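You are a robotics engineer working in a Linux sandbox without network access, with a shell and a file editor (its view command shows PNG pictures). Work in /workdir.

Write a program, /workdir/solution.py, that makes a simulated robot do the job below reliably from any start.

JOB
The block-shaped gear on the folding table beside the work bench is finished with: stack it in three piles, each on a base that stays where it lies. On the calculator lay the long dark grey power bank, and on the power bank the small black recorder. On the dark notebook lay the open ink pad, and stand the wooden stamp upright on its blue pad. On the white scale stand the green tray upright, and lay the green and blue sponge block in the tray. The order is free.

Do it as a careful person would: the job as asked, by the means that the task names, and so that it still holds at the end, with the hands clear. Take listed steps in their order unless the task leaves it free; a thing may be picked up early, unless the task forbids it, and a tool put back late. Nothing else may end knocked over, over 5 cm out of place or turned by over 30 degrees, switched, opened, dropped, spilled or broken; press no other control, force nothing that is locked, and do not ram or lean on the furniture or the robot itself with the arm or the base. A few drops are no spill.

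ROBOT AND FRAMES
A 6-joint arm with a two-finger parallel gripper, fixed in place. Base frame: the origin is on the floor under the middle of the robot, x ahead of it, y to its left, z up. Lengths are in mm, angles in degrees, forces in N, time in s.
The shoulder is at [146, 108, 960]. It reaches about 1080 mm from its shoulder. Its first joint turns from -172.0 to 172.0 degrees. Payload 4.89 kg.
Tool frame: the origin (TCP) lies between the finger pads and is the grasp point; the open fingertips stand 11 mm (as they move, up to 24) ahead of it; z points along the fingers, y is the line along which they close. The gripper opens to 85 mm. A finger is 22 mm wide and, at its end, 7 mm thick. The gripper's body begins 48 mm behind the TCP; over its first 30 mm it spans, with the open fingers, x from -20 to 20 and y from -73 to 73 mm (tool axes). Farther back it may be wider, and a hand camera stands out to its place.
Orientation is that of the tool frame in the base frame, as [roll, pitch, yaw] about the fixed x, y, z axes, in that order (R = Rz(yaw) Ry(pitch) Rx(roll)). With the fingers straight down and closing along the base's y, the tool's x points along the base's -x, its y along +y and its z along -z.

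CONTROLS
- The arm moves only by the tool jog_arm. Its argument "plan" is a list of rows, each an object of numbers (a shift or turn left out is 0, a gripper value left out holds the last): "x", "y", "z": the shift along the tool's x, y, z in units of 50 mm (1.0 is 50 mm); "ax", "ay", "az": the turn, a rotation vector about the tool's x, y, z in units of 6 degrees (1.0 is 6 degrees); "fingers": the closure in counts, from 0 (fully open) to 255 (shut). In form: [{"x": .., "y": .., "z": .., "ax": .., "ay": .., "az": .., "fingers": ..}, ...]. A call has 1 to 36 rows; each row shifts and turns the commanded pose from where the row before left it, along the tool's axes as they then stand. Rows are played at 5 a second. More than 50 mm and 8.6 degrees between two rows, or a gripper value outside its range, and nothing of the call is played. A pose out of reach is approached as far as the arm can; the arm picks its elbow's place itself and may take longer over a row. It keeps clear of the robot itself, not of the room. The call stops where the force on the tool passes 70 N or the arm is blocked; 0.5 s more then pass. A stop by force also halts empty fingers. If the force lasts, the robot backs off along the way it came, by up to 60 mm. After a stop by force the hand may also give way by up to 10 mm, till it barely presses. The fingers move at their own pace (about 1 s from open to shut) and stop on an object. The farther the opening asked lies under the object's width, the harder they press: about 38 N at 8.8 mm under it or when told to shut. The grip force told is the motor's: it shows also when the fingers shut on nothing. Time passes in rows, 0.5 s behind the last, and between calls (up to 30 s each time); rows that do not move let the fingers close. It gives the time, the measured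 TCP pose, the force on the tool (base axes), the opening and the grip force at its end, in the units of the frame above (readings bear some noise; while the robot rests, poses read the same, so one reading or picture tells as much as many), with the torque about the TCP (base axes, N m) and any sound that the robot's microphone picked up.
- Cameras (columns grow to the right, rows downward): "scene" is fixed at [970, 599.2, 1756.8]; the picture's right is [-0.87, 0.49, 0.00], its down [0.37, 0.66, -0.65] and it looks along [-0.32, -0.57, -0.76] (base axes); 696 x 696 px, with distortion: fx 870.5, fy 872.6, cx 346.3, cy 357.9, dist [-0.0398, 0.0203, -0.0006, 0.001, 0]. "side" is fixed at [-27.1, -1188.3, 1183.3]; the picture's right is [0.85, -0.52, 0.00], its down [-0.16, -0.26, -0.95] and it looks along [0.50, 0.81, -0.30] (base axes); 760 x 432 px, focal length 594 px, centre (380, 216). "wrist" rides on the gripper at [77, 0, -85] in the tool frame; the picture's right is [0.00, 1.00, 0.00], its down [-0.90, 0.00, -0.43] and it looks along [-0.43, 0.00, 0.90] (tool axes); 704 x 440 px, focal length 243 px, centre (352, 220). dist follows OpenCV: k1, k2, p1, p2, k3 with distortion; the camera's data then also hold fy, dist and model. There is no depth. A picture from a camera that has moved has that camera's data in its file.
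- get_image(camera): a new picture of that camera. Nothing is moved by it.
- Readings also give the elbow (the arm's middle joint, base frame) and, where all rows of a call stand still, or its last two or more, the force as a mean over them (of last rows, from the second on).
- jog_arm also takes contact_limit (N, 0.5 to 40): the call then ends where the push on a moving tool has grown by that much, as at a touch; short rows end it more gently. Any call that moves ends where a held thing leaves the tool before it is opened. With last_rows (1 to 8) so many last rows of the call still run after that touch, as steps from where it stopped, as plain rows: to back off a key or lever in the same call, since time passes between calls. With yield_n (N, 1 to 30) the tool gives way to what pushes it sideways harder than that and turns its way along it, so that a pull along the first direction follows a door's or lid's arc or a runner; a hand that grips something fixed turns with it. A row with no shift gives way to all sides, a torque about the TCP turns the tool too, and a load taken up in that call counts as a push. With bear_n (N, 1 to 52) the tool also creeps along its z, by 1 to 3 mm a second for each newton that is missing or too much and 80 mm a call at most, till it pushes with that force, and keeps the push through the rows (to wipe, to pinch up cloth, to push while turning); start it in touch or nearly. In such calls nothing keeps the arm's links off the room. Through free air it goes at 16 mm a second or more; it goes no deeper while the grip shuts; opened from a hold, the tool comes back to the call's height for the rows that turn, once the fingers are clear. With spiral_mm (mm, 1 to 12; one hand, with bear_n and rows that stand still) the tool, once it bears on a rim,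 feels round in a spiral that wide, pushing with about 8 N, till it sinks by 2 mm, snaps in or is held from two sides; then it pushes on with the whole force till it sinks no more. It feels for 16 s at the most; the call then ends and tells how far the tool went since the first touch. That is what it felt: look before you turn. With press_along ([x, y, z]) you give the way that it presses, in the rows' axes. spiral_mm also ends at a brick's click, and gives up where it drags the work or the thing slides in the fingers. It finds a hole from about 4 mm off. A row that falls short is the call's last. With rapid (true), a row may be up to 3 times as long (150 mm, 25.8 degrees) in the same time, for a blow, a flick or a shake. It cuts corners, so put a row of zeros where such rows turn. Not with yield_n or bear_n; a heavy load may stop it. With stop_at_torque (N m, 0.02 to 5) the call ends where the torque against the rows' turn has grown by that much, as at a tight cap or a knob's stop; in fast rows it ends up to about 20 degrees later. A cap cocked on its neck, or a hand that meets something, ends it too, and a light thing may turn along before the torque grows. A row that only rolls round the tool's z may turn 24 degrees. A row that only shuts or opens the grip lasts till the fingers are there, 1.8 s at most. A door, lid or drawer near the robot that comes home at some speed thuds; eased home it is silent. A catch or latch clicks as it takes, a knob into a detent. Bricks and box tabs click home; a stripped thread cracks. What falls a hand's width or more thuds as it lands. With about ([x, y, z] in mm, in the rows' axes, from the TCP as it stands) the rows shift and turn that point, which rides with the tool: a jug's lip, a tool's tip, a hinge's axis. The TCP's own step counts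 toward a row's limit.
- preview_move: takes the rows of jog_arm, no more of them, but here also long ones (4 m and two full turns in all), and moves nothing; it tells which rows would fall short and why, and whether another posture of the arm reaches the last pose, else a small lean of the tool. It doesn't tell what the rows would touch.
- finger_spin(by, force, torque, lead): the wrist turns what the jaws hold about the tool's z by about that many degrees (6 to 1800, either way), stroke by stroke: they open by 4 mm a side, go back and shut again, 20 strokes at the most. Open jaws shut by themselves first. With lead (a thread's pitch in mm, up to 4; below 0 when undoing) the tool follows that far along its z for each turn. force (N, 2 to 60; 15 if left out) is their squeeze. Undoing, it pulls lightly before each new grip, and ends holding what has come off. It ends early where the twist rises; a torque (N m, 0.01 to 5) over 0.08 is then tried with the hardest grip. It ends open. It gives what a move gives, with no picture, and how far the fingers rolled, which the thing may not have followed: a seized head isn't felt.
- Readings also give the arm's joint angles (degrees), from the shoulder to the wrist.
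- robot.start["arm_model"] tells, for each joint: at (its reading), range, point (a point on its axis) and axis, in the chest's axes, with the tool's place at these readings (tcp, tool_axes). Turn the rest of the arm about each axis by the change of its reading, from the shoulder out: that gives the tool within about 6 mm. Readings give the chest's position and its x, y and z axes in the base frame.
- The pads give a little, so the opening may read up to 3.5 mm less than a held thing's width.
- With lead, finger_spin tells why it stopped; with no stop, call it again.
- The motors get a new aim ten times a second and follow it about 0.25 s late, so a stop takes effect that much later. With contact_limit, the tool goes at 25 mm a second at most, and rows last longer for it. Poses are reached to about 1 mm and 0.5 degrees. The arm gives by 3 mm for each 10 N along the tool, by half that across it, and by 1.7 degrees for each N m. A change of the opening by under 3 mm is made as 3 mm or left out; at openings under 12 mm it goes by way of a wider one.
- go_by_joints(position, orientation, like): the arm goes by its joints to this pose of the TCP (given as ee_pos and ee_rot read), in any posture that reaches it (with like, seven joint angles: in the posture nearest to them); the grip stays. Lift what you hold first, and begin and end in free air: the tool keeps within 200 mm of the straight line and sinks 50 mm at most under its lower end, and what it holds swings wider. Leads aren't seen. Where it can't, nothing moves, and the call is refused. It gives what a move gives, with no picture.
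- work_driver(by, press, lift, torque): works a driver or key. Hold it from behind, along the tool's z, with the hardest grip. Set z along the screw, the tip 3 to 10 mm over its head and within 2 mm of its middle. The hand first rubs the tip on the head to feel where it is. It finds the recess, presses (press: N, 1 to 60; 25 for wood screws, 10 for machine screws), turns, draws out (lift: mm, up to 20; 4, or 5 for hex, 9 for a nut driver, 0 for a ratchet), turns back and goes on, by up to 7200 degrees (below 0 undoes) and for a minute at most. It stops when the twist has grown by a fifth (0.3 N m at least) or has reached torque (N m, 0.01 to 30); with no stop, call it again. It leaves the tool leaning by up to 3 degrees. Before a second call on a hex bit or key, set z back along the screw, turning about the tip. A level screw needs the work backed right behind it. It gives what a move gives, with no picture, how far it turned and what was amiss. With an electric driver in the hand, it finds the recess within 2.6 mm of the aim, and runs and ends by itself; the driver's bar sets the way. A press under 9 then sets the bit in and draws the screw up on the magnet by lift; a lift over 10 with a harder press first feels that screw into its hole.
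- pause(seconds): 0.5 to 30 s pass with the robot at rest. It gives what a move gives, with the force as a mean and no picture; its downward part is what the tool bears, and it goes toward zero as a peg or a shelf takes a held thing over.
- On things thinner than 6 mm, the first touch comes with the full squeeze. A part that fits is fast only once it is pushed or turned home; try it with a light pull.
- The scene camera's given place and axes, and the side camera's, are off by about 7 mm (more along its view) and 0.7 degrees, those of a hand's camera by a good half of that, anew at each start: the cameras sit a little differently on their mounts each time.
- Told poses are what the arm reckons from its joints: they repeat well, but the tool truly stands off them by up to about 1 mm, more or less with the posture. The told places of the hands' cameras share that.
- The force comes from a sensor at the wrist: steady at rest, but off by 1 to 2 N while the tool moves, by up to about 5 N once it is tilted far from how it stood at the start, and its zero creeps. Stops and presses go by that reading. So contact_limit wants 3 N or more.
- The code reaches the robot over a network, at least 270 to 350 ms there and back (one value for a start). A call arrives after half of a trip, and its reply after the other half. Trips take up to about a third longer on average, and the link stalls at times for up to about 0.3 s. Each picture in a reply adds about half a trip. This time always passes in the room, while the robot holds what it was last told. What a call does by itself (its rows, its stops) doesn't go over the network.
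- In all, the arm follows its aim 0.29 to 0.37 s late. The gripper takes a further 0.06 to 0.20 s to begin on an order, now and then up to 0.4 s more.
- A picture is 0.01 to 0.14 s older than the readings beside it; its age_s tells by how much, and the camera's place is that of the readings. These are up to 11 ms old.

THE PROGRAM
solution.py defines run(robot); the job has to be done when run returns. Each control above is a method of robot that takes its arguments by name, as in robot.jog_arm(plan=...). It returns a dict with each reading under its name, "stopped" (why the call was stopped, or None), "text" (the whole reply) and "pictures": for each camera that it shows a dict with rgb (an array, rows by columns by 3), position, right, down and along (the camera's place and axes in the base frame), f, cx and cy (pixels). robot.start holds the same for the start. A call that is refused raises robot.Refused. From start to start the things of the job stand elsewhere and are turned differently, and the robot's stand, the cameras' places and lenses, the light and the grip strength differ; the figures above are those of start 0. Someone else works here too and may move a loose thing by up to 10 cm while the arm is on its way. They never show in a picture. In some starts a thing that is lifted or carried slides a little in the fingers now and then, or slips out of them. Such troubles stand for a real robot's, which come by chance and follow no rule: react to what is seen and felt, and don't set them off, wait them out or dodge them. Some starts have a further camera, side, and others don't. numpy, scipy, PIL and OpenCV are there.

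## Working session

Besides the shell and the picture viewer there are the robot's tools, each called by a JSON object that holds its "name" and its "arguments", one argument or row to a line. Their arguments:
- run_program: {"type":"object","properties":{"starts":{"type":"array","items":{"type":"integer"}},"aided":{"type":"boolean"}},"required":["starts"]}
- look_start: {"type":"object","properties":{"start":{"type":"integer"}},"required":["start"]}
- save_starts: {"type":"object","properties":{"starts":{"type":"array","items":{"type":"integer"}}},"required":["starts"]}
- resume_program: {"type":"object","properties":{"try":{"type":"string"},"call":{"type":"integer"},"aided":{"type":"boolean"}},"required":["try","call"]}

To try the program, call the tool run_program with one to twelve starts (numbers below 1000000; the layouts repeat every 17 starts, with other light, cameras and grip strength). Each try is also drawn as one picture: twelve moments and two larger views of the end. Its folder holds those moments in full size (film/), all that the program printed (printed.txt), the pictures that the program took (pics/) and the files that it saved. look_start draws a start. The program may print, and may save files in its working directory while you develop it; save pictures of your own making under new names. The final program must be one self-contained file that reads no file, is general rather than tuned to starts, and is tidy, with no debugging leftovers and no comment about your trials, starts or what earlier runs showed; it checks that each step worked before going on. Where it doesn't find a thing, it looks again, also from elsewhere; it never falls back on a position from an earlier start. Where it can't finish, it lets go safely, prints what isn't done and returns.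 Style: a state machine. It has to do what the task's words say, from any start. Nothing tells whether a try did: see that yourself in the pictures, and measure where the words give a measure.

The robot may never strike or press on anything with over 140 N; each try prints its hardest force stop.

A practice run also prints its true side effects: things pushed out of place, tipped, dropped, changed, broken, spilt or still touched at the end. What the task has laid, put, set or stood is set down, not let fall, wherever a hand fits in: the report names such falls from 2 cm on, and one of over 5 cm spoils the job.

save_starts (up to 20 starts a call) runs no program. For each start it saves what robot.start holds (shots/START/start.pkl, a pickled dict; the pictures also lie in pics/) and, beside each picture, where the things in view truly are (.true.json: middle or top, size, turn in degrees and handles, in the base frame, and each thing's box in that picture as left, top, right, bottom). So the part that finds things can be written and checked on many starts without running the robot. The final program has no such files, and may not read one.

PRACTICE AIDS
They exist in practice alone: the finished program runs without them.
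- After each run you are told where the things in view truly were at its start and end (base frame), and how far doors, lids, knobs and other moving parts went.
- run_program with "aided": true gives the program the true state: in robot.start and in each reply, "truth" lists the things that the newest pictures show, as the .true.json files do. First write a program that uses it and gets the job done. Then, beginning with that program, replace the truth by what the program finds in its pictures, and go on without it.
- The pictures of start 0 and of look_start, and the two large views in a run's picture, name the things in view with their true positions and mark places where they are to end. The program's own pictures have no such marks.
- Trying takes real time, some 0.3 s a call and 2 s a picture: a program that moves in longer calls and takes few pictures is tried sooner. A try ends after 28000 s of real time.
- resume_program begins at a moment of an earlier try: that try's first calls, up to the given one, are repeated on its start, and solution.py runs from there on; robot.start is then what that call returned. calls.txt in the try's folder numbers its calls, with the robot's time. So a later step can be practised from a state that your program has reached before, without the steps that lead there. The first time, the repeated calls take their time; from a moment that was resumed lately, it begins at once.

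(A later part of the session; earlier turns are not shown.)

```bash
cd /workdir && ls dev runs && cat dev/build.sh && cat dev/p1_geometry.py dev/p2_shapes.py
```

```text
dev:
aided1.py
aided2.py
base.py
best_mounts.pkl
build.sh
cals.py
col.py
ds.py
fing.py
fing2.py
m.py
p1_geometry.py
p2_shapes.py
p3_vision.py
p4_world.py
p5_arm.py
p6_plan.py
rect.py
selfcal.py
sol.py
t_cls.py
t_dims.py
t_fit.py
t_over.py
t_plan.py
t_score.py
t_stats.py
t_survey.py
t_table.py
t_worst.py
tv.py

runs:
002_start0
003_start0
004_start0
005_start1
005_start2
005_start3
005_start4
005_start5
005_start6
#!/bin/bash
cd /workdir; cat dev/p[0-9]_*.py > dev/sol.py
"""Stacks six things on three bases: the calculator, the notebook and the scale.

The hand camera is calibrated on the fingers, and the things are found by fitting their
shapes to its pictures. Grips and routes are planned on a height map of what was found.
Lengths are in mm, angles in degrees, forces in N. A pose is a 4 x 4 matrix, and a thing's
origin is the middle of its underside.
"""
from collections import Counter, namedtuple
from enum import Enum, auto
from functools import lru_cache
from itertools import product

import cv2
import numpy as np
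from numpy.lib.stride_tricks import sliding_window_view
from scipy.optimize import linprog
from scipy.spatial import ConvexHull
from scipy.spatial.transform import Rotation


# ---------------------------------------------------------------- geometry

UP = np.array([0.0, 0.0, 1.0])


def rigid(at=(0, 0, 0), turn=(0, 0, 0)):
    """The pose with this position and this rotation vector."""
    pose = np.eye(4)
    pose[:3, :3] = Rotation.from_rotvec(turn, degrees=True).as_matrix()
    pose[:3, 3] = at
    return pose


def inverse(pose):
    return np.linalg.inv(pose)


def apply(pose, points):
    """The points moved by a pose, or by each pose of an array of them."""
    turned = np.asarray(points, float) @ np.swapaxes(pose[..., :3, :3], -1, -2)
    return turned + (pose[:3, 3] if pose.ndim == 2 else pose[..., None, :3, 3])


def shifted(pose, by):
    return rigid(by) @ pose


def turned(pose, turn, about):
    return rigid(about, turn) @ shifted(pose, -about)


def place_of(pose):
    return pose[..., :3, 3]


def turn_of(pose):
    return Rotation.from_matrix(pose[:3, :3]).as_rotvec(degrees=True)


def tilt_of(pose):
    return np.degrees(np.arccos(np.clip(pose[2, 2], -1, 1)))


def wrap(angle):
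    return (angle + 180) % 360 - 180


def length(vectors):
    return np.linalg.norm(vectors, axis=-1)


def unit(vectors):
    return vectors / (length(vectors)[..., None] + 1e-9)


def ramp(value, zero, one):
    return np.clip((value - zero) / (one - zero), 0, 1)


def grid(low, high, cell):
    """Points of a level grid that covers a box, as an array of rows by columns by 2."""
    x, y = (np.arange(np.floor(a / cell), np.ceil(b / cell) + 1) * cell for a, b in zip(low, high))
    return np.stack(np.meshgrid(x, y), -1)


def outline(half_x, half_y, radius, z, at=(0, 0), slope=0.0):
    """Points round a rectangle with rounded corners, at height z."""
    steps = 7 if radius > 8 else 4
    angle = np.radians(np.arange(4)[:, None] * 90 + np.linspace(0, 90, steps))
    corner = np.array([[1, 1], [-1, 1], [-1, -1], [1, -1]]) * [half_x - radius, half_y - radius]
    arcs = corner[:, None] + radius * np.stack([np.cos(angle), np.sin(angle)], -1)
    flat = arcs.reshape(-1, 2) + at
    return np.c_[flat, z + slope * flat[:, 1]]


def disc(radius, z, at=(0, 0)):
    angle = np.linspace(0, 2 * np.pi, 16 + int(radius / 3), endpoint=False)
    return np.c_[at[0] + radius * np.cos(angle), at[1] + radius * np.sin(angle), 0 * angle + z]


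def block(x, y, z):
    return np.array(list(product(x, y, z)), float)


def inside(polygon, points):
    """Which points lie within this convex, counter-clockwise polygon."""
    sides = np.roll(polygon, -1, 0) - polygon
    away = points[..., None, :] - polygon
    return (sides[:, 0] * away[..., 1] - sides[:, 1] * away[..., 0] >= 0).all(-1)


# ---------------------------------------------------------------- shapes

YELLOW, DARK, WHITE, GREEN, MOSS, BLUE, RED, WOOD, HIDDEN = range(9)
SOLID, MARK, HOLLOW = range(3)
CELL = 2.0

Part = namedtuple("Part", "kind colour points")


def solid(colour, *outlines):
    """A convex body spanned by these outlines."""
    return Part(SOLID, colour, np.vstack(outlines))


def mark(colour, points):
    """A flat patch of another colour on a thing's top."""
    return Part(MARK, colour, points)


def hollow(colour, *outlines):
    """A recess in a thing's top."""
    return Part(HOLLOW, colour, np.vstack(outlines))


WEDGE = 0.054

SHAPES = {
    "fan": [
        solid(WHITE, disc(107, 2), disc(107, 10), disc(50, 30))],
    "scale": [
        solid(WHITE, outline(78, 104.5, 20, 0), outline(85, 110, 20, 15), outline(84, 109, 20, 18)),
        mark(DARK, disc(9, 19, (55, -86)))],
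    "calculator": [
        solid(WHITE, outline(50, 72.5, 8, 0), outline(50, 72.5, 8, 14, slope=WEDGE),
              outline(48, 71, 7, 15.7, slope=WEDGE)),
        mark(RED, outline(8.5, 6, 1, 18.5, (-34, 12.5), WEDGE)),
        mark(BLUE, outline(8.5, 6, 1, 18.5, (9.5, -54.5), WEDGE)),
        mark(DARK, outline(16.7, 3.6, 1, 15.7, (22, 62), WEDGE))],
    "tray": [
        solid(GREEN, outline(62, 47, 14, 0), outline(73, 58, 19, 33.5), outline(73, 58, 19, 35)),
        hollow(MOSS, outline(61, 46, 12, 4), outline(66.5, 51.5, 14, 35))],
    "ink pad": [
        solid(DARK, outline(54, 35, 3, 0, (0, 36.5)), outline(54, 35, 3, 8.5, (0, 36.5))),
        solid(DARK, outline(54, 36, 3, 0, (0, -36)), outline(54, 36, 3, 16, (0, -36))),
        hollow(DARK, outline(51, 33, 2, 4, (0, 35)), outline(51, 33, 2, 9, (0, 35))),
        hollow(DARK, outline(51, 33, 2, 14, (0, -36)), outline(51, 33, 2, 17, (0, -36))),
        mark(BLUE, outline(49.5, 31, 1, 13.5, (0, -36)))],
    "notebook": [
        solid(DARK, outline(74.5, 105, 4, 0, (2.5, 0)), outline(74.5, 105, 4, 12, (2.5, 0)))],
    "power bank": [
        solid(DARK, outline(35.5, 79, 4, 0), outline(38.5, 82, 7, 4.5), outline(38.5, 82, 7, 23),
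              outline(34, 77.5, 4, 28)),
        mark(WHITE, outline(5.8, 6.8, 1, 28, (8.3, 59)))],
    "recorder": [
        solid(DARK, outline(27.5, 42.5, 3, 0), outline(29.5, 44.5, 4.5, 3),
              outline(29.5, 44.5, 4.5, 26), outline(27, 41, 3, 30)),
        mark(WHITE, outline(9.2, 17.2, 1, 30, (16, -24)))],
    "sponge": [
        solid(BLUE, outline(32, 47, 7, 0), outline(32, 47, 7, 24.5)),
        solid(MOSS, outline(32, 47, 7, 24.5), outline(32, 47, 7, 31))],
    "stamp": [
        solid(WOOD, outline(25.7, 12.4, 1, 0), outline(25.7, 12.4, 1, 16)),
        solid(WOOD, disc(6.3, 16), disc(6.3, 34)),
        solid(WOOD, disc(6.3, 34), disc(14.3, 55), disc(12, 65), disc(4, 68))],
}

BUTTONS = {"scale": (55, -86, 19), "power bank": (25, 59, 28)}

OTHER_RESTS = {
    "stamp": [(90, 0, 0), (0, 90, 0)],
    "sponge": [(180, 0, 0), (0, 90, 0)],
    "recorder": [(0, 90, 0)],
}


def corners_of(parts):
    return np.vstack([part.points for part in parts])


def cloud(parts, spacing):
    """Points throughout the shape, about that far apart."""
    share = np.linspace(0, 1, 7)[:, None, None, None]
    points = np.vstack([(share * part.points[:, None] + (1 - share) * part.points).reshape(-1, 3)
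                        for part in parts])
    return points[np.unique(np.rint(points / spacing), return_index=True, axis=0)[1]]


def relief(parts, pose):
    """Grid points that the shape covers, with its lowest and highest z: (xy, low, high)."""
    corners = apply(pose, corners_of(parts))[:, :2]
    flat = grid(corners.min(0), corners.max(0), CELL).reshape(-1, 2)
    low, high = np.full(len(flat), np.inf), np.full(len(flat), -np.inf)
    for part in parts:
        if part.kind == MARK:
            continue
        planes = ConvexHull(apply(pose, part.points)).equations
        rise = np.where(abs(planes[:, 2]) < 1e-6, 1e-6, planes[:, 2])
        z = -(flat @ planes[:, :2].T + planes[:, 3]) / rise
        enters, leaves = z[:, rise < 0].max(1), z[:, rise > 0].min(1)
        hit = enters < leaves
        if part.kind == SOLID:
            low[hit], high[hit] = np.minimum(low, enters)[hit], np.maximum(high, leaves)[hit]
        elif tilt_of(pose) < 45:
            high[hit] = np.minimum(high, enters)[hit]
    covered = low < high
    return flat[covered], low[covered], high[covered]


class Terrain:
    """A height map of the table and of the things on it."""

    EXTENT = 1400

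    def __init__(self, heights):
        self.heights = heights

    @classmethod
    def of(cls, things, table_top):
        terrain = cls(np.full((int(2 * cls.EXTENT / CELL),) * 2, table_top, np.float32))
        for thing in things:
            flat, _, high = relief(thing.parts, thing.pose)
            np.maximum.at(terrain.heights, terrain.cells(flat), high)
        return terrain

    def cells(self, points):
        index = np.rint((points[..., :2] + self.EXTENT) / CELL).astype(int)
        index = np.clip(index, 0, len(self.heights) - 1)
        return index[..., 0], index[..., 1]

    def under(self, points):
        return self.heights[self.cells(points)]

    def gap(self, points):
        """How far the lowest-lying of these points is above the terrain."""
        return (points[..., 2] - self.under(points)).min(-1)

    def widened(self, margin):
        size = 2 * int(margin / CELL) + 1
        brush = cv2.getStructuringElement(cv2.MORPH_ELLIPSE, (size, size))
        return Terrain(cv2.dilate(self.heights, brush))

    def settle(self, parts, pose):
        """The pose in which the shape comes to rest when it is let down from this one."""
        flat, low, high = relief(parts, pose)
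        middle = np.average(np.c_[flat, low], 0, weights=high - low)
        away = flat - middle[:2]
        lack = self.under(middle[:2] + 0.9 * away) - low
        some = slice(None, None, 1 + len(flat) // 700)
        plane = linprog([1, 0, 0], -np.c_[np.ones(len(flat)), away][some], -lack[some],
                        bounds=[(None, None), (-1, 1), (-1, 1)]).x
        turn = np.degrees(np.arctan([plane[2], -plane[1], 0]))
        return shifted(turned(pose, turn, middle), plane[0] * UP)


# ---------------------------------------------------------------- the hand

FULL_OPENING = 85.1


def tip_reach(opening):
    """How far the fingertips stand ahead of the TCP at this opening."""
    return np.sqrt(57.15 ** 2 - (opening / 2 - 5.3) ** 2) - 32.4


def pad_shapes(opening):
    """The two finger pads in the tool frame."""
    plate = outline(11, 18.75, 3.5, 0, (0, tip_reach(opening) - 18.75))[:, [0, 2, 1]]
    return [solid(DARK, *(plate + (0, side * (opening / 2 + y), 0) for y in (0, 7)))
            for side in (-1, 1)]


def linkage_shapes(opening):
    """The palm and the links behind the pads."""
    inner, tip = opening / 2, tip_reach(opening)
    parts = [solid(DARK, block((-15, 15), (-15, 15), [-50]), block((-15, 15), (-30, 30), [-75]))]
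    for side in (-1, 1):
        def slab(half_x, y, z):
            return block((-half_x, half_x), side * np.array(y), z)
        parts += [solid(DARK, slab(8, [inner + 7], [tip - 8]),
                        slab(8, [inner + 7, inner + 13], [tip - 16, tip - 45])),
                  solid(DARK, slab(20, [inner + 7, inner + 17], [tip - 42, tip - 50]),
                        slab(20, [5, 20], [-80])),
                  solid(DARK, slab(14, [inner + 10, inner + 34], [tip - 46]),
                        slab(14, [25, 70], [-90]))]
    return parts


HOUSINGS = [solid(DARK, block((40, 100), (-25, 25), (-110, -70))),
            solid(DARK, block((-57, -35), (-25, 25), (-118, -80))),
            solid(DARK, block((-40, 40), (-40, 40), (-190, -95)))]


@lru_cache
def hand_points(opening, spacing):
    """Points all over the hand in the tool frame, densest at the fingers' ends."""
    pads, links = pad_shapes(opening), linkage_shapes(opening)
    fingers = cloud(pads + links, spacing / 4)
    return np.vstack([fingers[fingers[:, 2] > tip_reach(opening) - 20],
                      cloud(pads + links + HOUSINGS, spacing)])
```

```bash
cd /workdir && cat dev/p3_vision.py dev/p4_world.py
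```

```text
# ---------------------------------------------------------------- pictures

Rim = namedtuple("Rim", "points pixels normals colours alike")


def classify(rgb):
    """How well each pixel fits each colour, from 0 to 1, in the order of the colours."""
    smooth = cv2.GaussianBlur(rgb.astype(np.float32) / 255, (0, 0), 0.8)
    hsv = cv2.cvtColor(smooth, cv2.COLOR_RGB2HSV)
    hue, sat, val = cv2.split(hsv)
    hue = np.where(hue > 320, hue - 360, hue)

    def band(a, b, c, d):
        return np.minimum(ramp(hue, a, b), ramp(hue, d, c))

    yellow = band(30, 36, 58, 68) * ramp(sat, 0.28, 0.42) * ramp(val, 0.2, 0.35)
    green = band(70, 95, 175, 195) * ramp(sat, 0.12, 0.25) * ramp(val, 0.08, 0.16)
    blue = band(195, 208, 235, 250) * ramp(sat, 0.3, 0.45) * ramp(val, 0.2, 0.35)
    red = band(-30, -15, 8, 18) * ramp(sat, 0.2, 0.35) * ramp(val, 0.35, 0.5)
    white = ramp(sat, 0.38, 0.26) * ramp(val, 0.5, 0.75) * (1 - green)
    dark = ramp(sat * val, 0.28, 0.16) * ramp(val, 0.9, 0.6) * (1 - green) * (1 - blue)
    table = yellow * ramp(sat, 0.4, 0.5) > 0.5
    table_hue, table_sat, table_val = np.median(hsv[table], 0) if table.any() else (44, 0.6, 0.8)
    wood = (ramp(table_hue - hue - 7 * sat / table_sat, -1, 3) * ramp(hue, -10, 10)
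            * ramp(sat, 0.05, 0.14) * ramp(val, 0.2, 0.35))
    bright = val / table_val
    colours = (yellow * (1 - wood), dark, white, green * ramp(bright, 0.1, 0.6),
               green * ramp(bright, 0.9, 0.65), blue, red, wood)
    return np.array(colours, np.float32)


def sample(image, pixels):
    """The image's values at these pixels, an array of rows by columns by 2."""
    return cv2.remap(image, pixels.astype(np.float32), None, cv2.INTER_LINEAR)


def label_at(labels, pixels):
    index = np.rint(np.clip(pixels, 0, np.array(labels.shape[::-1]) - 1)).astype(int)
    return labels[index[..., 1], index[..., 0]]


class View:
    """A picture with its camera's pose and the colours of its pixels."""

    def __init__(self, picture, mount=np.eye(4), tool=None, opening=FULL_OPENING):
        told = rigid(picture["position"])
        axes = np.stack([picture[name] for name in ("right", "down", "along")], 1)
        told[:3, :3] = Rotation.from_matrix(axes).as_matrix()
        self.camera = told @ mount
        self.to_camera, self.eye = inverse(self.camera), place_of(self.camera)
        self.focus = np.array([picture["f"], picture.get("fy", picture["f"])])
        self.middle = np.array([picture["cx"], picture["cy"]]) - 0.5
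        rgb = np.asarray(picture["rgb"])
        self.colours = classify(rgb)
        lab = cv2.cvtColor(rgb.astype(np.float32) / 255, cv2.COLOR_RGB2Lab)
        self.lab = cv2.GaussianBlur(lab, (0, 0), 0.7)
        self.blank = np.full(rgb.shape[:2], HIDDEN, np.uint8)
        self.blank[2:-2, 2:-2] = DARK
        if tool is not None:
            self.paint(self.blank, pad_shapes(opening) + linkage_shapes(opening), tool, HIDDEN)

    def project(self, points):
        local = apply(self.to_camera, points)
        return local[..., :2] / np.maximum(local[..., 2:], 1) * self.focus + self.middle

    def pixels_for(self, millimetres, pose):
        """How many pixels that length spans at this pose, but no fewer than edges need."""
        return max(2.5, millimetres * self.focus[0] / length(place_of(pose) - self.eye))

    def in_front(self, points):
        """Corners of what remains of a convex body once all behind the lens is cut off."""
        depth = apply(self.to_camera, points)[:, 2:] - 10
        ahead = depth[:, 0] > 0
        share = depth[ahead, None] / (depth[ahead, None] - depth[~ahead])
        cuts = points[ahead, None] * (1 - share) + points[~ahead] * share
        return np.vstack([points[ahead], cuts.reshape(-1, 3)])

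    def paint(self, labels, parts, pose, colour=None):
        """Draws the parts into a picture of labels; what is hidden gets a small margin."""
        for part in parts:
            points = self.in_front(apply(pose, part.points))
            if len(points):
                polygon = cv2.convexHull(np.rint(self.project(points)).astype(np.int32))
                cv2.fillConvexPoly(labels, polygon, part.colour if colour is None else colour)
                if colour == HIDDEN:
                    cv2.polylines(labels, [polygon], True, HIDDEN, 5)

    def contour(self, corners):
        """A convex body's outline: its polygon, and points and normals all along it."""
        pixels = self.project(corners)
        hull = cv2.convexHull(pixels.astype(np.float32), returnPoints=False)[:, 0]
        following = np.roll(hull, -1)
        sides = pixels[following] - pixels[hull]
        spans = length(sides) + 1e-6
        ends = np.cumsum(spans)
        along = np.linspace(0, ends[-1], int(np.clip(ends[-1] / 4, 8, 160)), False)
        side = np.searchsorted(ends, along, "right")
        share = ((ends[side] - along) / spans[side])[:, None]
        points = corners[hull[side]] * share + corners[following[side]] * (1 - share)
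        return pixels[hull], points, unit(sides[side][:, ::-1] * [1, -1])

    def rim(self, parts, pose, backdrop):
        """The points of the shape's outline that should show, and their share of all."""
        facing = unit(self.eye - place_of(pose)) @ pose[:3, 2] > 0.3
        parts = [part for part in parts if part.kind == SOLID or part.kind == MARK and facing]
        contours = [self.contour(apply(pose, part.points)) for part in parts]
        body_colours = [part.colour for part in parts if part.kind == SOLID]
        pieces = []
        for part, (own, points, normals) in zip(parts, contours):
            pixels, free = self.project(points), np.ones(len(points), bool)
            for other, (polygon, _, _) in zip(parts, contours):
                if polygon is not own and part.kind == other.kind == SOLID:
                    free &= ~inside(polygon, pixels + 1.5 * normals)
            colours = np.zeros((len(points), len(self.colours)), bool)
            colours[:, body_colours if part.kind == SOLID else part.colour] = True
            alike = np.isin(label_at(backdrop, pixels + 2 * normals), body_colours)
            alike &= part.kind == SOLID
            pieces.append([column[free] for column in (points, pixels, normals, colours, alike)])
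        whole = Rim(*map(np.concatenate, zip(*pieces)))
        shown = label_at(backdrop, whole.pixels) != HIDDEN
        return Rim(*(column[shown] for column in whole)), shown.mean()

    def edges(self, rim, span):
        """The best edge within span pixels across each point of the rim: (offset, strength)."""
        steps = np.arange(-round(span) - 3, round(span) + 3.5, 0.5)
        lines = rim.pixels[:, None] + steps[:, None] * rim.normals[:, None]
        lab = sample(self.lab, lines)
        fits = np.zeros(lines.shape[:2], np.float32)
        for colour in np.flatnonzero(rim.colours.any(0)):
            fits = np.maximum(fits, sample(self.colours[colour], lines) * rim.colours[:, [colour]])
        contrast = length(lab[:, 7:-3] - lab[:, 3:-7])
        peak = np.zeros(contrast.shape, bool)
        middle = contrast[:, 1:-1]
        peak[:, 1:-1] = (middle >= contrast[:, :-2]) & (middle > contrast[:, 2:])
        inner, outer = fits[:, :-10], abs(fits[:, 10:] - rim.alike[:, None])
        strength = peak * contrast / (contrast + 6) * (0.3 + 0.7 * inner) * (1 - 0.6 * outer)
        offsets = steps[5:-5]
        best = np.argmax(strength * np.exp(-0.5 * (offsets / span) ** 2), 1)
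        best, rows = np.clip(best, 1, len(offsets) - 2), np.arange(len(best))
        before, at, after = (contrast[rows, best + k] for k in (-1, 0, 1))
        between = np.clip((after - before) / (2 * (2 * at - before - after) + 1e-6), -1, 1)
        return offsets[best] + between / 2, strength[rows, best]


# ---------------------------------------------------------------- fitting shapes

# A sight is a view with its backdrop: the colours expected behind the thing that is sought.
Sight = namedtuple("Sight", "view backdrop")

# How far a fit may shift along and turn about each axis of the base frame.
FLAT = np.array([20, 20, 1e-3, 1e-3, 1e-3, 15])
LOOSE = np.array([20, 20, 10, 10, 10, 15])
UNTURNED = np.array([5, 5, 5, 1e-3, 1e-3, 1e-3])

WIDE, NARROW = (18, 12, 8, 5), (8, 5, 3, 2, 1)


def fit(parts, pose, sights, freedom, spans):
    """Moves the pose till the shape's outline lies on edges, sought in narrowing spans."""
    moved = np.zeros(6)
    for span in spans:
        slopes, offsets, strengths = [np.zeros((0, 6))], [[]], [[]]
        for view, backdrop in sights:
            rim, _ = view.rim(parts, pose, backdrop)
            if len(rim.points):
                shifts = view.project(rim.points[:, None] + np.eye(3)) - rim.pixels[:, None]
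                across = (shifts * rim.normals[:, None]).sum(2)
                turning = np.radians(np.cross(rim.points - place_of(pose), across))
                offset, strength = view.edges(rim, view.pixels_for(span, pose))
                slopes.append(np.c_[across, turning])
                offsets.append(offset)
                strengths.append(strength)
        slopes, offsets, strengths = map(np.concatenate, (slopes, offsets, strengths))
        step, scale = np.zeros(6), sights[0].view.pixels_for(span, pose)
        for _ in range(4):
            weighted = slopes.T * strengths / (1 + ((offsets - slopes @ step) / scale) ** 2)
            step = np.linalg.solve(weighted @ slopes + np.diag(freedom ** -2.0),
                                   weighted @ offsets - moved * freedom ** -2.0)
            scale = max(scale / 2, 0.7)
        pose = shifted(turned(pose, step[3:], place_of(pose)), step[:3])
        moved += step
    return pose


def support(parts, pose, sights):
    """How well edges bear the pose out, from 0 to 1, and the best share of it in sight."""
    found, sought, best_share = 0.0, 3.0, 0.0
    for view, backdrop in sights:
        rim, share = view.rim(parts, pose, backdrop)
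        if len(rim.points):
            span = view.pixels_for(1.5, pose)
            offsets, strength = view.edges(rim, 1.5 * span)
            weights = np.where(rim.alike, 0.25, 1)
            found += weights @ (strength * np.exp(-0.5 * (offsets / span) ** 2))
            sought += weights.sum()
            best_share = max(best_share, share)
    return found / sought, best_share


def measure_mount(pictures, tool):
    """The hand camera's shift on its mount, from where it sees the open finger pads."""
    brightest = np.max([picture["rgb"] for picture in pictures], 0)
    view = View({**pictures[0], "rgb": brightest})
    view.colours[DARK] = ramp(view.lab[..., 0], 60, 35)
    seen_at = tool
    for spans in ((10, 7, 5, 3), (2, 1, 1)):
        backdrop = np.full_like(view.blank, YELLOW)
        view.paint(backdrop, linkage_shapes(FULL_OPENING), seen_at, HIDDEN)
        seen_at = fit(pad_shapes(FULL_OPENING), seen_at, [Sight(view, backdrop)], UNTURNED, spans)
    return view.to_camera @ tool @ inverse(seen_at) @ view.camera


def overhead(sights, flat, z, colour):
    """A colour's map on a level grid: positive where it is seen and not accounted for."""
    points = np.dstack([flat, np.full(flat.shape[:2], z)])
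    total, weights = 0.0, 1e-4
    for view, backdrop in sights:
        pixels = view.project(points)
        behind = label_at(backdrop, pixels)
        weight = (behind != HIDDEN) * unit(view.eye - points)[..., 2] ** 6
        value = sample(view.colours[colour], pixels) - 0.4
        total += weight * np.where(behind == colour, np.minimum(value, 0), value)
        weights += weight
    return (total / weights).astype(np.float32)


def stencils(parts, pose, cell):
    """Weights for each colour of the shape as seen from above, with a negative ring round it."""
    half = int(length(apply(pose, corners_of(parts))[:, :2]).max() / cell) + 5
    labels = np.full((2 * half + 1,) * 2, HIDDEN, np.uint8)
    drawn = [part for part in parts if part.kind == SOLID or part.kind == MARK and pose[2, 2] > 0.9]
    for part in sorted(drawn, key=lambda part: (part.kind, apply(pose, part.points)[:, 2].max())):
        polygon = np.rint(apply(pose, part.points)[:, :2] / cell * 0.95 + half).astype(np.int32)
        cv2.fillConvexPoly(labels, cv2.convexHull(polygon), part.colour)
    body = (labels != HIDDEN).astype(np.uint8)
    ring = cv2.dilate(body, np.ones((7, 7))) - cv2.dilate(body, np.ones((3, 3)))
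    areas = Counter(labels[labels != HIDDEN].tolist())
    weights = {colour: (labels == colour) / np.sqrt(area * body.sum())
               for colour, area in areas.items()}
    weights[max(areas, key=areas.get)] -= 0.7 * ring / ring.sum()
    return weights


def likely_poses(parts, rest, sights, flat, level, allowed):
    """Poses at which the colours match the shape best, lying that way up at that level."""
    cell = flat[0, 1, 0] - flat[0, 0, 0]
    corners = apply(rest, corners_of(parts))
    rest = shifted(rest, -(corners.min(0) + corners.max(0)) / 2)
    height = np.ptp(corners[:, 2])
    maps = {part.colour: overhead(sights, flat, level + min(height, 30), part.colour)
            for part in parts}
    lyings = [rigid(turn=yaw * UP) @ rest for yaw in range(0, 360, 12)]
    match = np.array([sum(cv2.filter2D(maps[colour], -1, weights, borderType=cv2.BORDER_CONSTANT)
                          for colour, weights in stencils(parts, lying, cell).items())
                      for lying in lyings])
    match[:, ~allowed] = -1
    poses = []
    for _ in range(4):
        turn, row, column = np.unravel_index(match.argmax(), match.shape)
        poses.append(shifted(lyings[turn], (*flat[row, column], level + height / 2)))
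        for near in np.arange(turn - 2, turn + 3) % len(lyings):
            match[near, length(flat - flat[row, column]) < 25] = -1
    return poses


# ---------------------------------------------------------------- the room

CERTAIN, LIKELY, UNLIKELY = 0.55, 0.36, 0.25
FAN_HEAD_HEIGHT, FAN_HEAD_RADIUS = 265, 142

Finding = namedtuple("Finding", "support share pose")


def merit(finding):
    return finding.support * ramp(finding.share, 0.2, 0.5)


class Table:
    """The yellow table top: a rectangle that is found in pictures."""

    def __init__(self, views, top):
        cell = 5.0
        flat = grid((0, -1300), (1400, 1300), cell)
        sights = [Sight(view, view.blank) for view in views]
        yellow = (overhead(sights, flat, top, YELLOW) > 0.1).astype(np.uint8)
        yellow = cv2.morphologyEx(yellow, cv2.MORPH_OPEN, np.ones((3, 3)))
        _, patches = cv2.connectedComponents(cv2.dilate(yellow, np.ones((9, 9))))
        nearness = yellow * ramp(length(flat), 1300, 700)
        patch = np.bincount(patches.ravel(), nearness.ravel()).argmax()
        middle, size, yaw = cv2.minAreaRect(flat[(patches == patch) & (yellow > 0)].astype("f4"))
        self.top, self.half = top, np.array(size) / 2
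        self.pose = rigid((*middle, top), yaw * UP)
        self.parts = [solid(YELLOW, block(*np.outer(self.half, (-1, 1)), [0]))]

    def margin(self, points):
        """How far these points are within the table's edge."""
        local = (points[..., :2] - self.pose[:2, 3]) @ self.pose[:2, :2]
        return (self.half - abs(local)).min(-1)

    def grid(self, cell):
        corners = apply(self.pose, corners_of(self.parts))[:, :2]
        return grid(corners.min(0) - 100, corners.max(0) + 100, cell)


class Thing:
    """What is known of a thing: its last pose, from how near, and whether it is still there."""

    def __init__(self, name):
        self.name, self.parts = name, SHAPES[name]
        self.pose, self.seen_from, self.missing = None, np.inf, True

    @property
    def corners(self):
        return apply(self.pose, corners_of(self.parts))

    @property
    def middle(self):
        return (self.corners.min(0) + self.corners.max(0)) / 2

    def carries(self, other):
        """Whether the other thing lies on this one."""
        footprint = cv2.convexHull(self.corners[:, :2].astype(np.float32))[:, 0]
        return (other.corners[:, 2].min() > self.corners[:, 2].min() + 2
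                and inside(footprint, other.middle[:2]))


class Room:
    """The table and the things on it, as the pictures show them."""

    def __init__(self, table):
        self.table, self.held = table, []
        self.things = {name: Thing(name) for name in SHAPES}

    def others(self, *things):
        """All things with a known pose but these."""
        return [other for other in self.things.values()
                if other.pose is not None and other not in things]

    def riders(self, thing):
        if thing.pose is None:
            return []
        return [other for other in self.others(thing, *self.held) if thing.carries(other)]

    def terrain(self, *without):
        return Terrain.of(self.others(*without, *self.held), self.table.top)

    def fan_head(self):
        fan = self.things["fan"].pose
        return None if fan is None else place_of(fan) + FAN_HEAD_HEIGHT * UP

    def sights(self, thing, views, top):
        """The views with their backdrops for a thing whose top is at about that height."""
        others = [other for other in self.others(thing) if not other.missing]
        others.sort(key=lambda other: other.corners[:, 2].max())
        sights = []
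        for view in views:
            backdrop = view.blank.copy()
            view.paint(backdrop, self.table.parts, self.table.pose)
            for other in others:
                hides = other in self.held or other.corners[:, 2].max() > top + 5
                view.paint(backdrop, other.parts, other.pose, HIDDEN if hides else None)
            backdrop[view.blank == HIDDEN] = HIDDEN
            sights.append(Sight(view, backdrop))
        return sights

    def judge(self, thing, pose, views, freedom, spans):
        """Fits the thing to the views, beginning at this pose."""
        sights = self.sights(thing, views, apply(pose, corners_of(thing.parts))[:, 2].max())
        pose = fit(thing.parts, pose, sights, freedom, spans)
        return Finding(*support(thing.parts, pose, sights), pose)

    def note(self, thing, pose, views):
        """Takes the pose as the thing's; if it has moved, its riders have gone with it."""
        if thing.pose is not None and length(place_of(pose) - place_of(thing.pose)) > 12:
            for rider in self.riders(thing):
                rider.pose, rider.seen_from = pose @ inverse(thing.pose) @ rider.pose, np.inf
        thing.pose, thing.missing = pose, False
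        thing.seen_from = min(length(view.eye - thing.middle) for view in views)

    def candidates(self, thing, views, near):
        """Rough poses for the thing, for each way up that it can lie."""
        flat = self.table.grid(4.0)
        allowed = self.table.margin(flat) > 0
        if near:
            allowed &= length(flat - thing.middle[:2]) < 150
        sights = self.sights(thing, views, np.inf)
        for turn in [(0, 0, 0)] + OTHER_RESTS.get(thing.name, []):
            yield likely_poses(thing.parts, rigid(turn=turn), sights, flat, self.table.top, allowed)

    def find(self, thing, views, near):
        """Seeks the thing near its last place or all over the table; tells how sure it is."""
        terrain = self.terrain(thing, *self.riders(thing))

        def at_rest(pose):
            for spans in (WIDE, NARROW):
                finding = self.judge(thing, terrain.settle(thing.parts, pose), views, FLAT, spans)
                pose = finding.pose
            return finding

        findings = [at_rest(thing.pose)] if near else []
        for poses in self.candidates(thing, views, near):
            findings += map(at_rest, poses)
            if max(map(merit, findings)) > CERTAIN:
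                break
        findings.sort(key=merit, reverse=True)
        best = findings[0]
        if near and len(views) > 1 and (best.support < CERTAIN or tilt_of(best.pose) > 5):
            for start in findings[:3]:
                leaning = self.judge(thing, start.pose, views, LOOSE, WIDE + NARROW)
                best = max(best, leaning._replace(support=leaning.support - 0.04), key=merit)
        if merit(best) > LIKELY:
            self.note(thing, best.pose, views)
        return merit(best)

    def update(self, view, focus=None):
        """Checks each thing that the view shows well, and the one in focus in any case."""
        for thing in sorted(self.others(*self.held), key=lambda thing: -thing.middle[2]):
            sightline = view.eye - thing.middle
            in_view = length(sightline) < 420 and unit(sightline)[2] > 0.72
            if thing.missing or not (in_view or thing is focus):
                continue
            before = self.judge(thing, thing.pose, [view], FLAT, ())
            if before.share < 0.45 and thing is not focus:
                continue
            after = self.judge(thing, thing.pose, [view], FLAT, NARROW)
            clearer = after.share > 0.7 and length(sightline) < thing.seen_from
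            if after.support > LIKELY:
                if thing is focus or clearer or after.support > before.support + 0.25:
                    self.note(thing, after.pose, [view])
            elif thing is focus or after.support < UNLIKELY and not self.riders(thing):
                thing.missing = True
```

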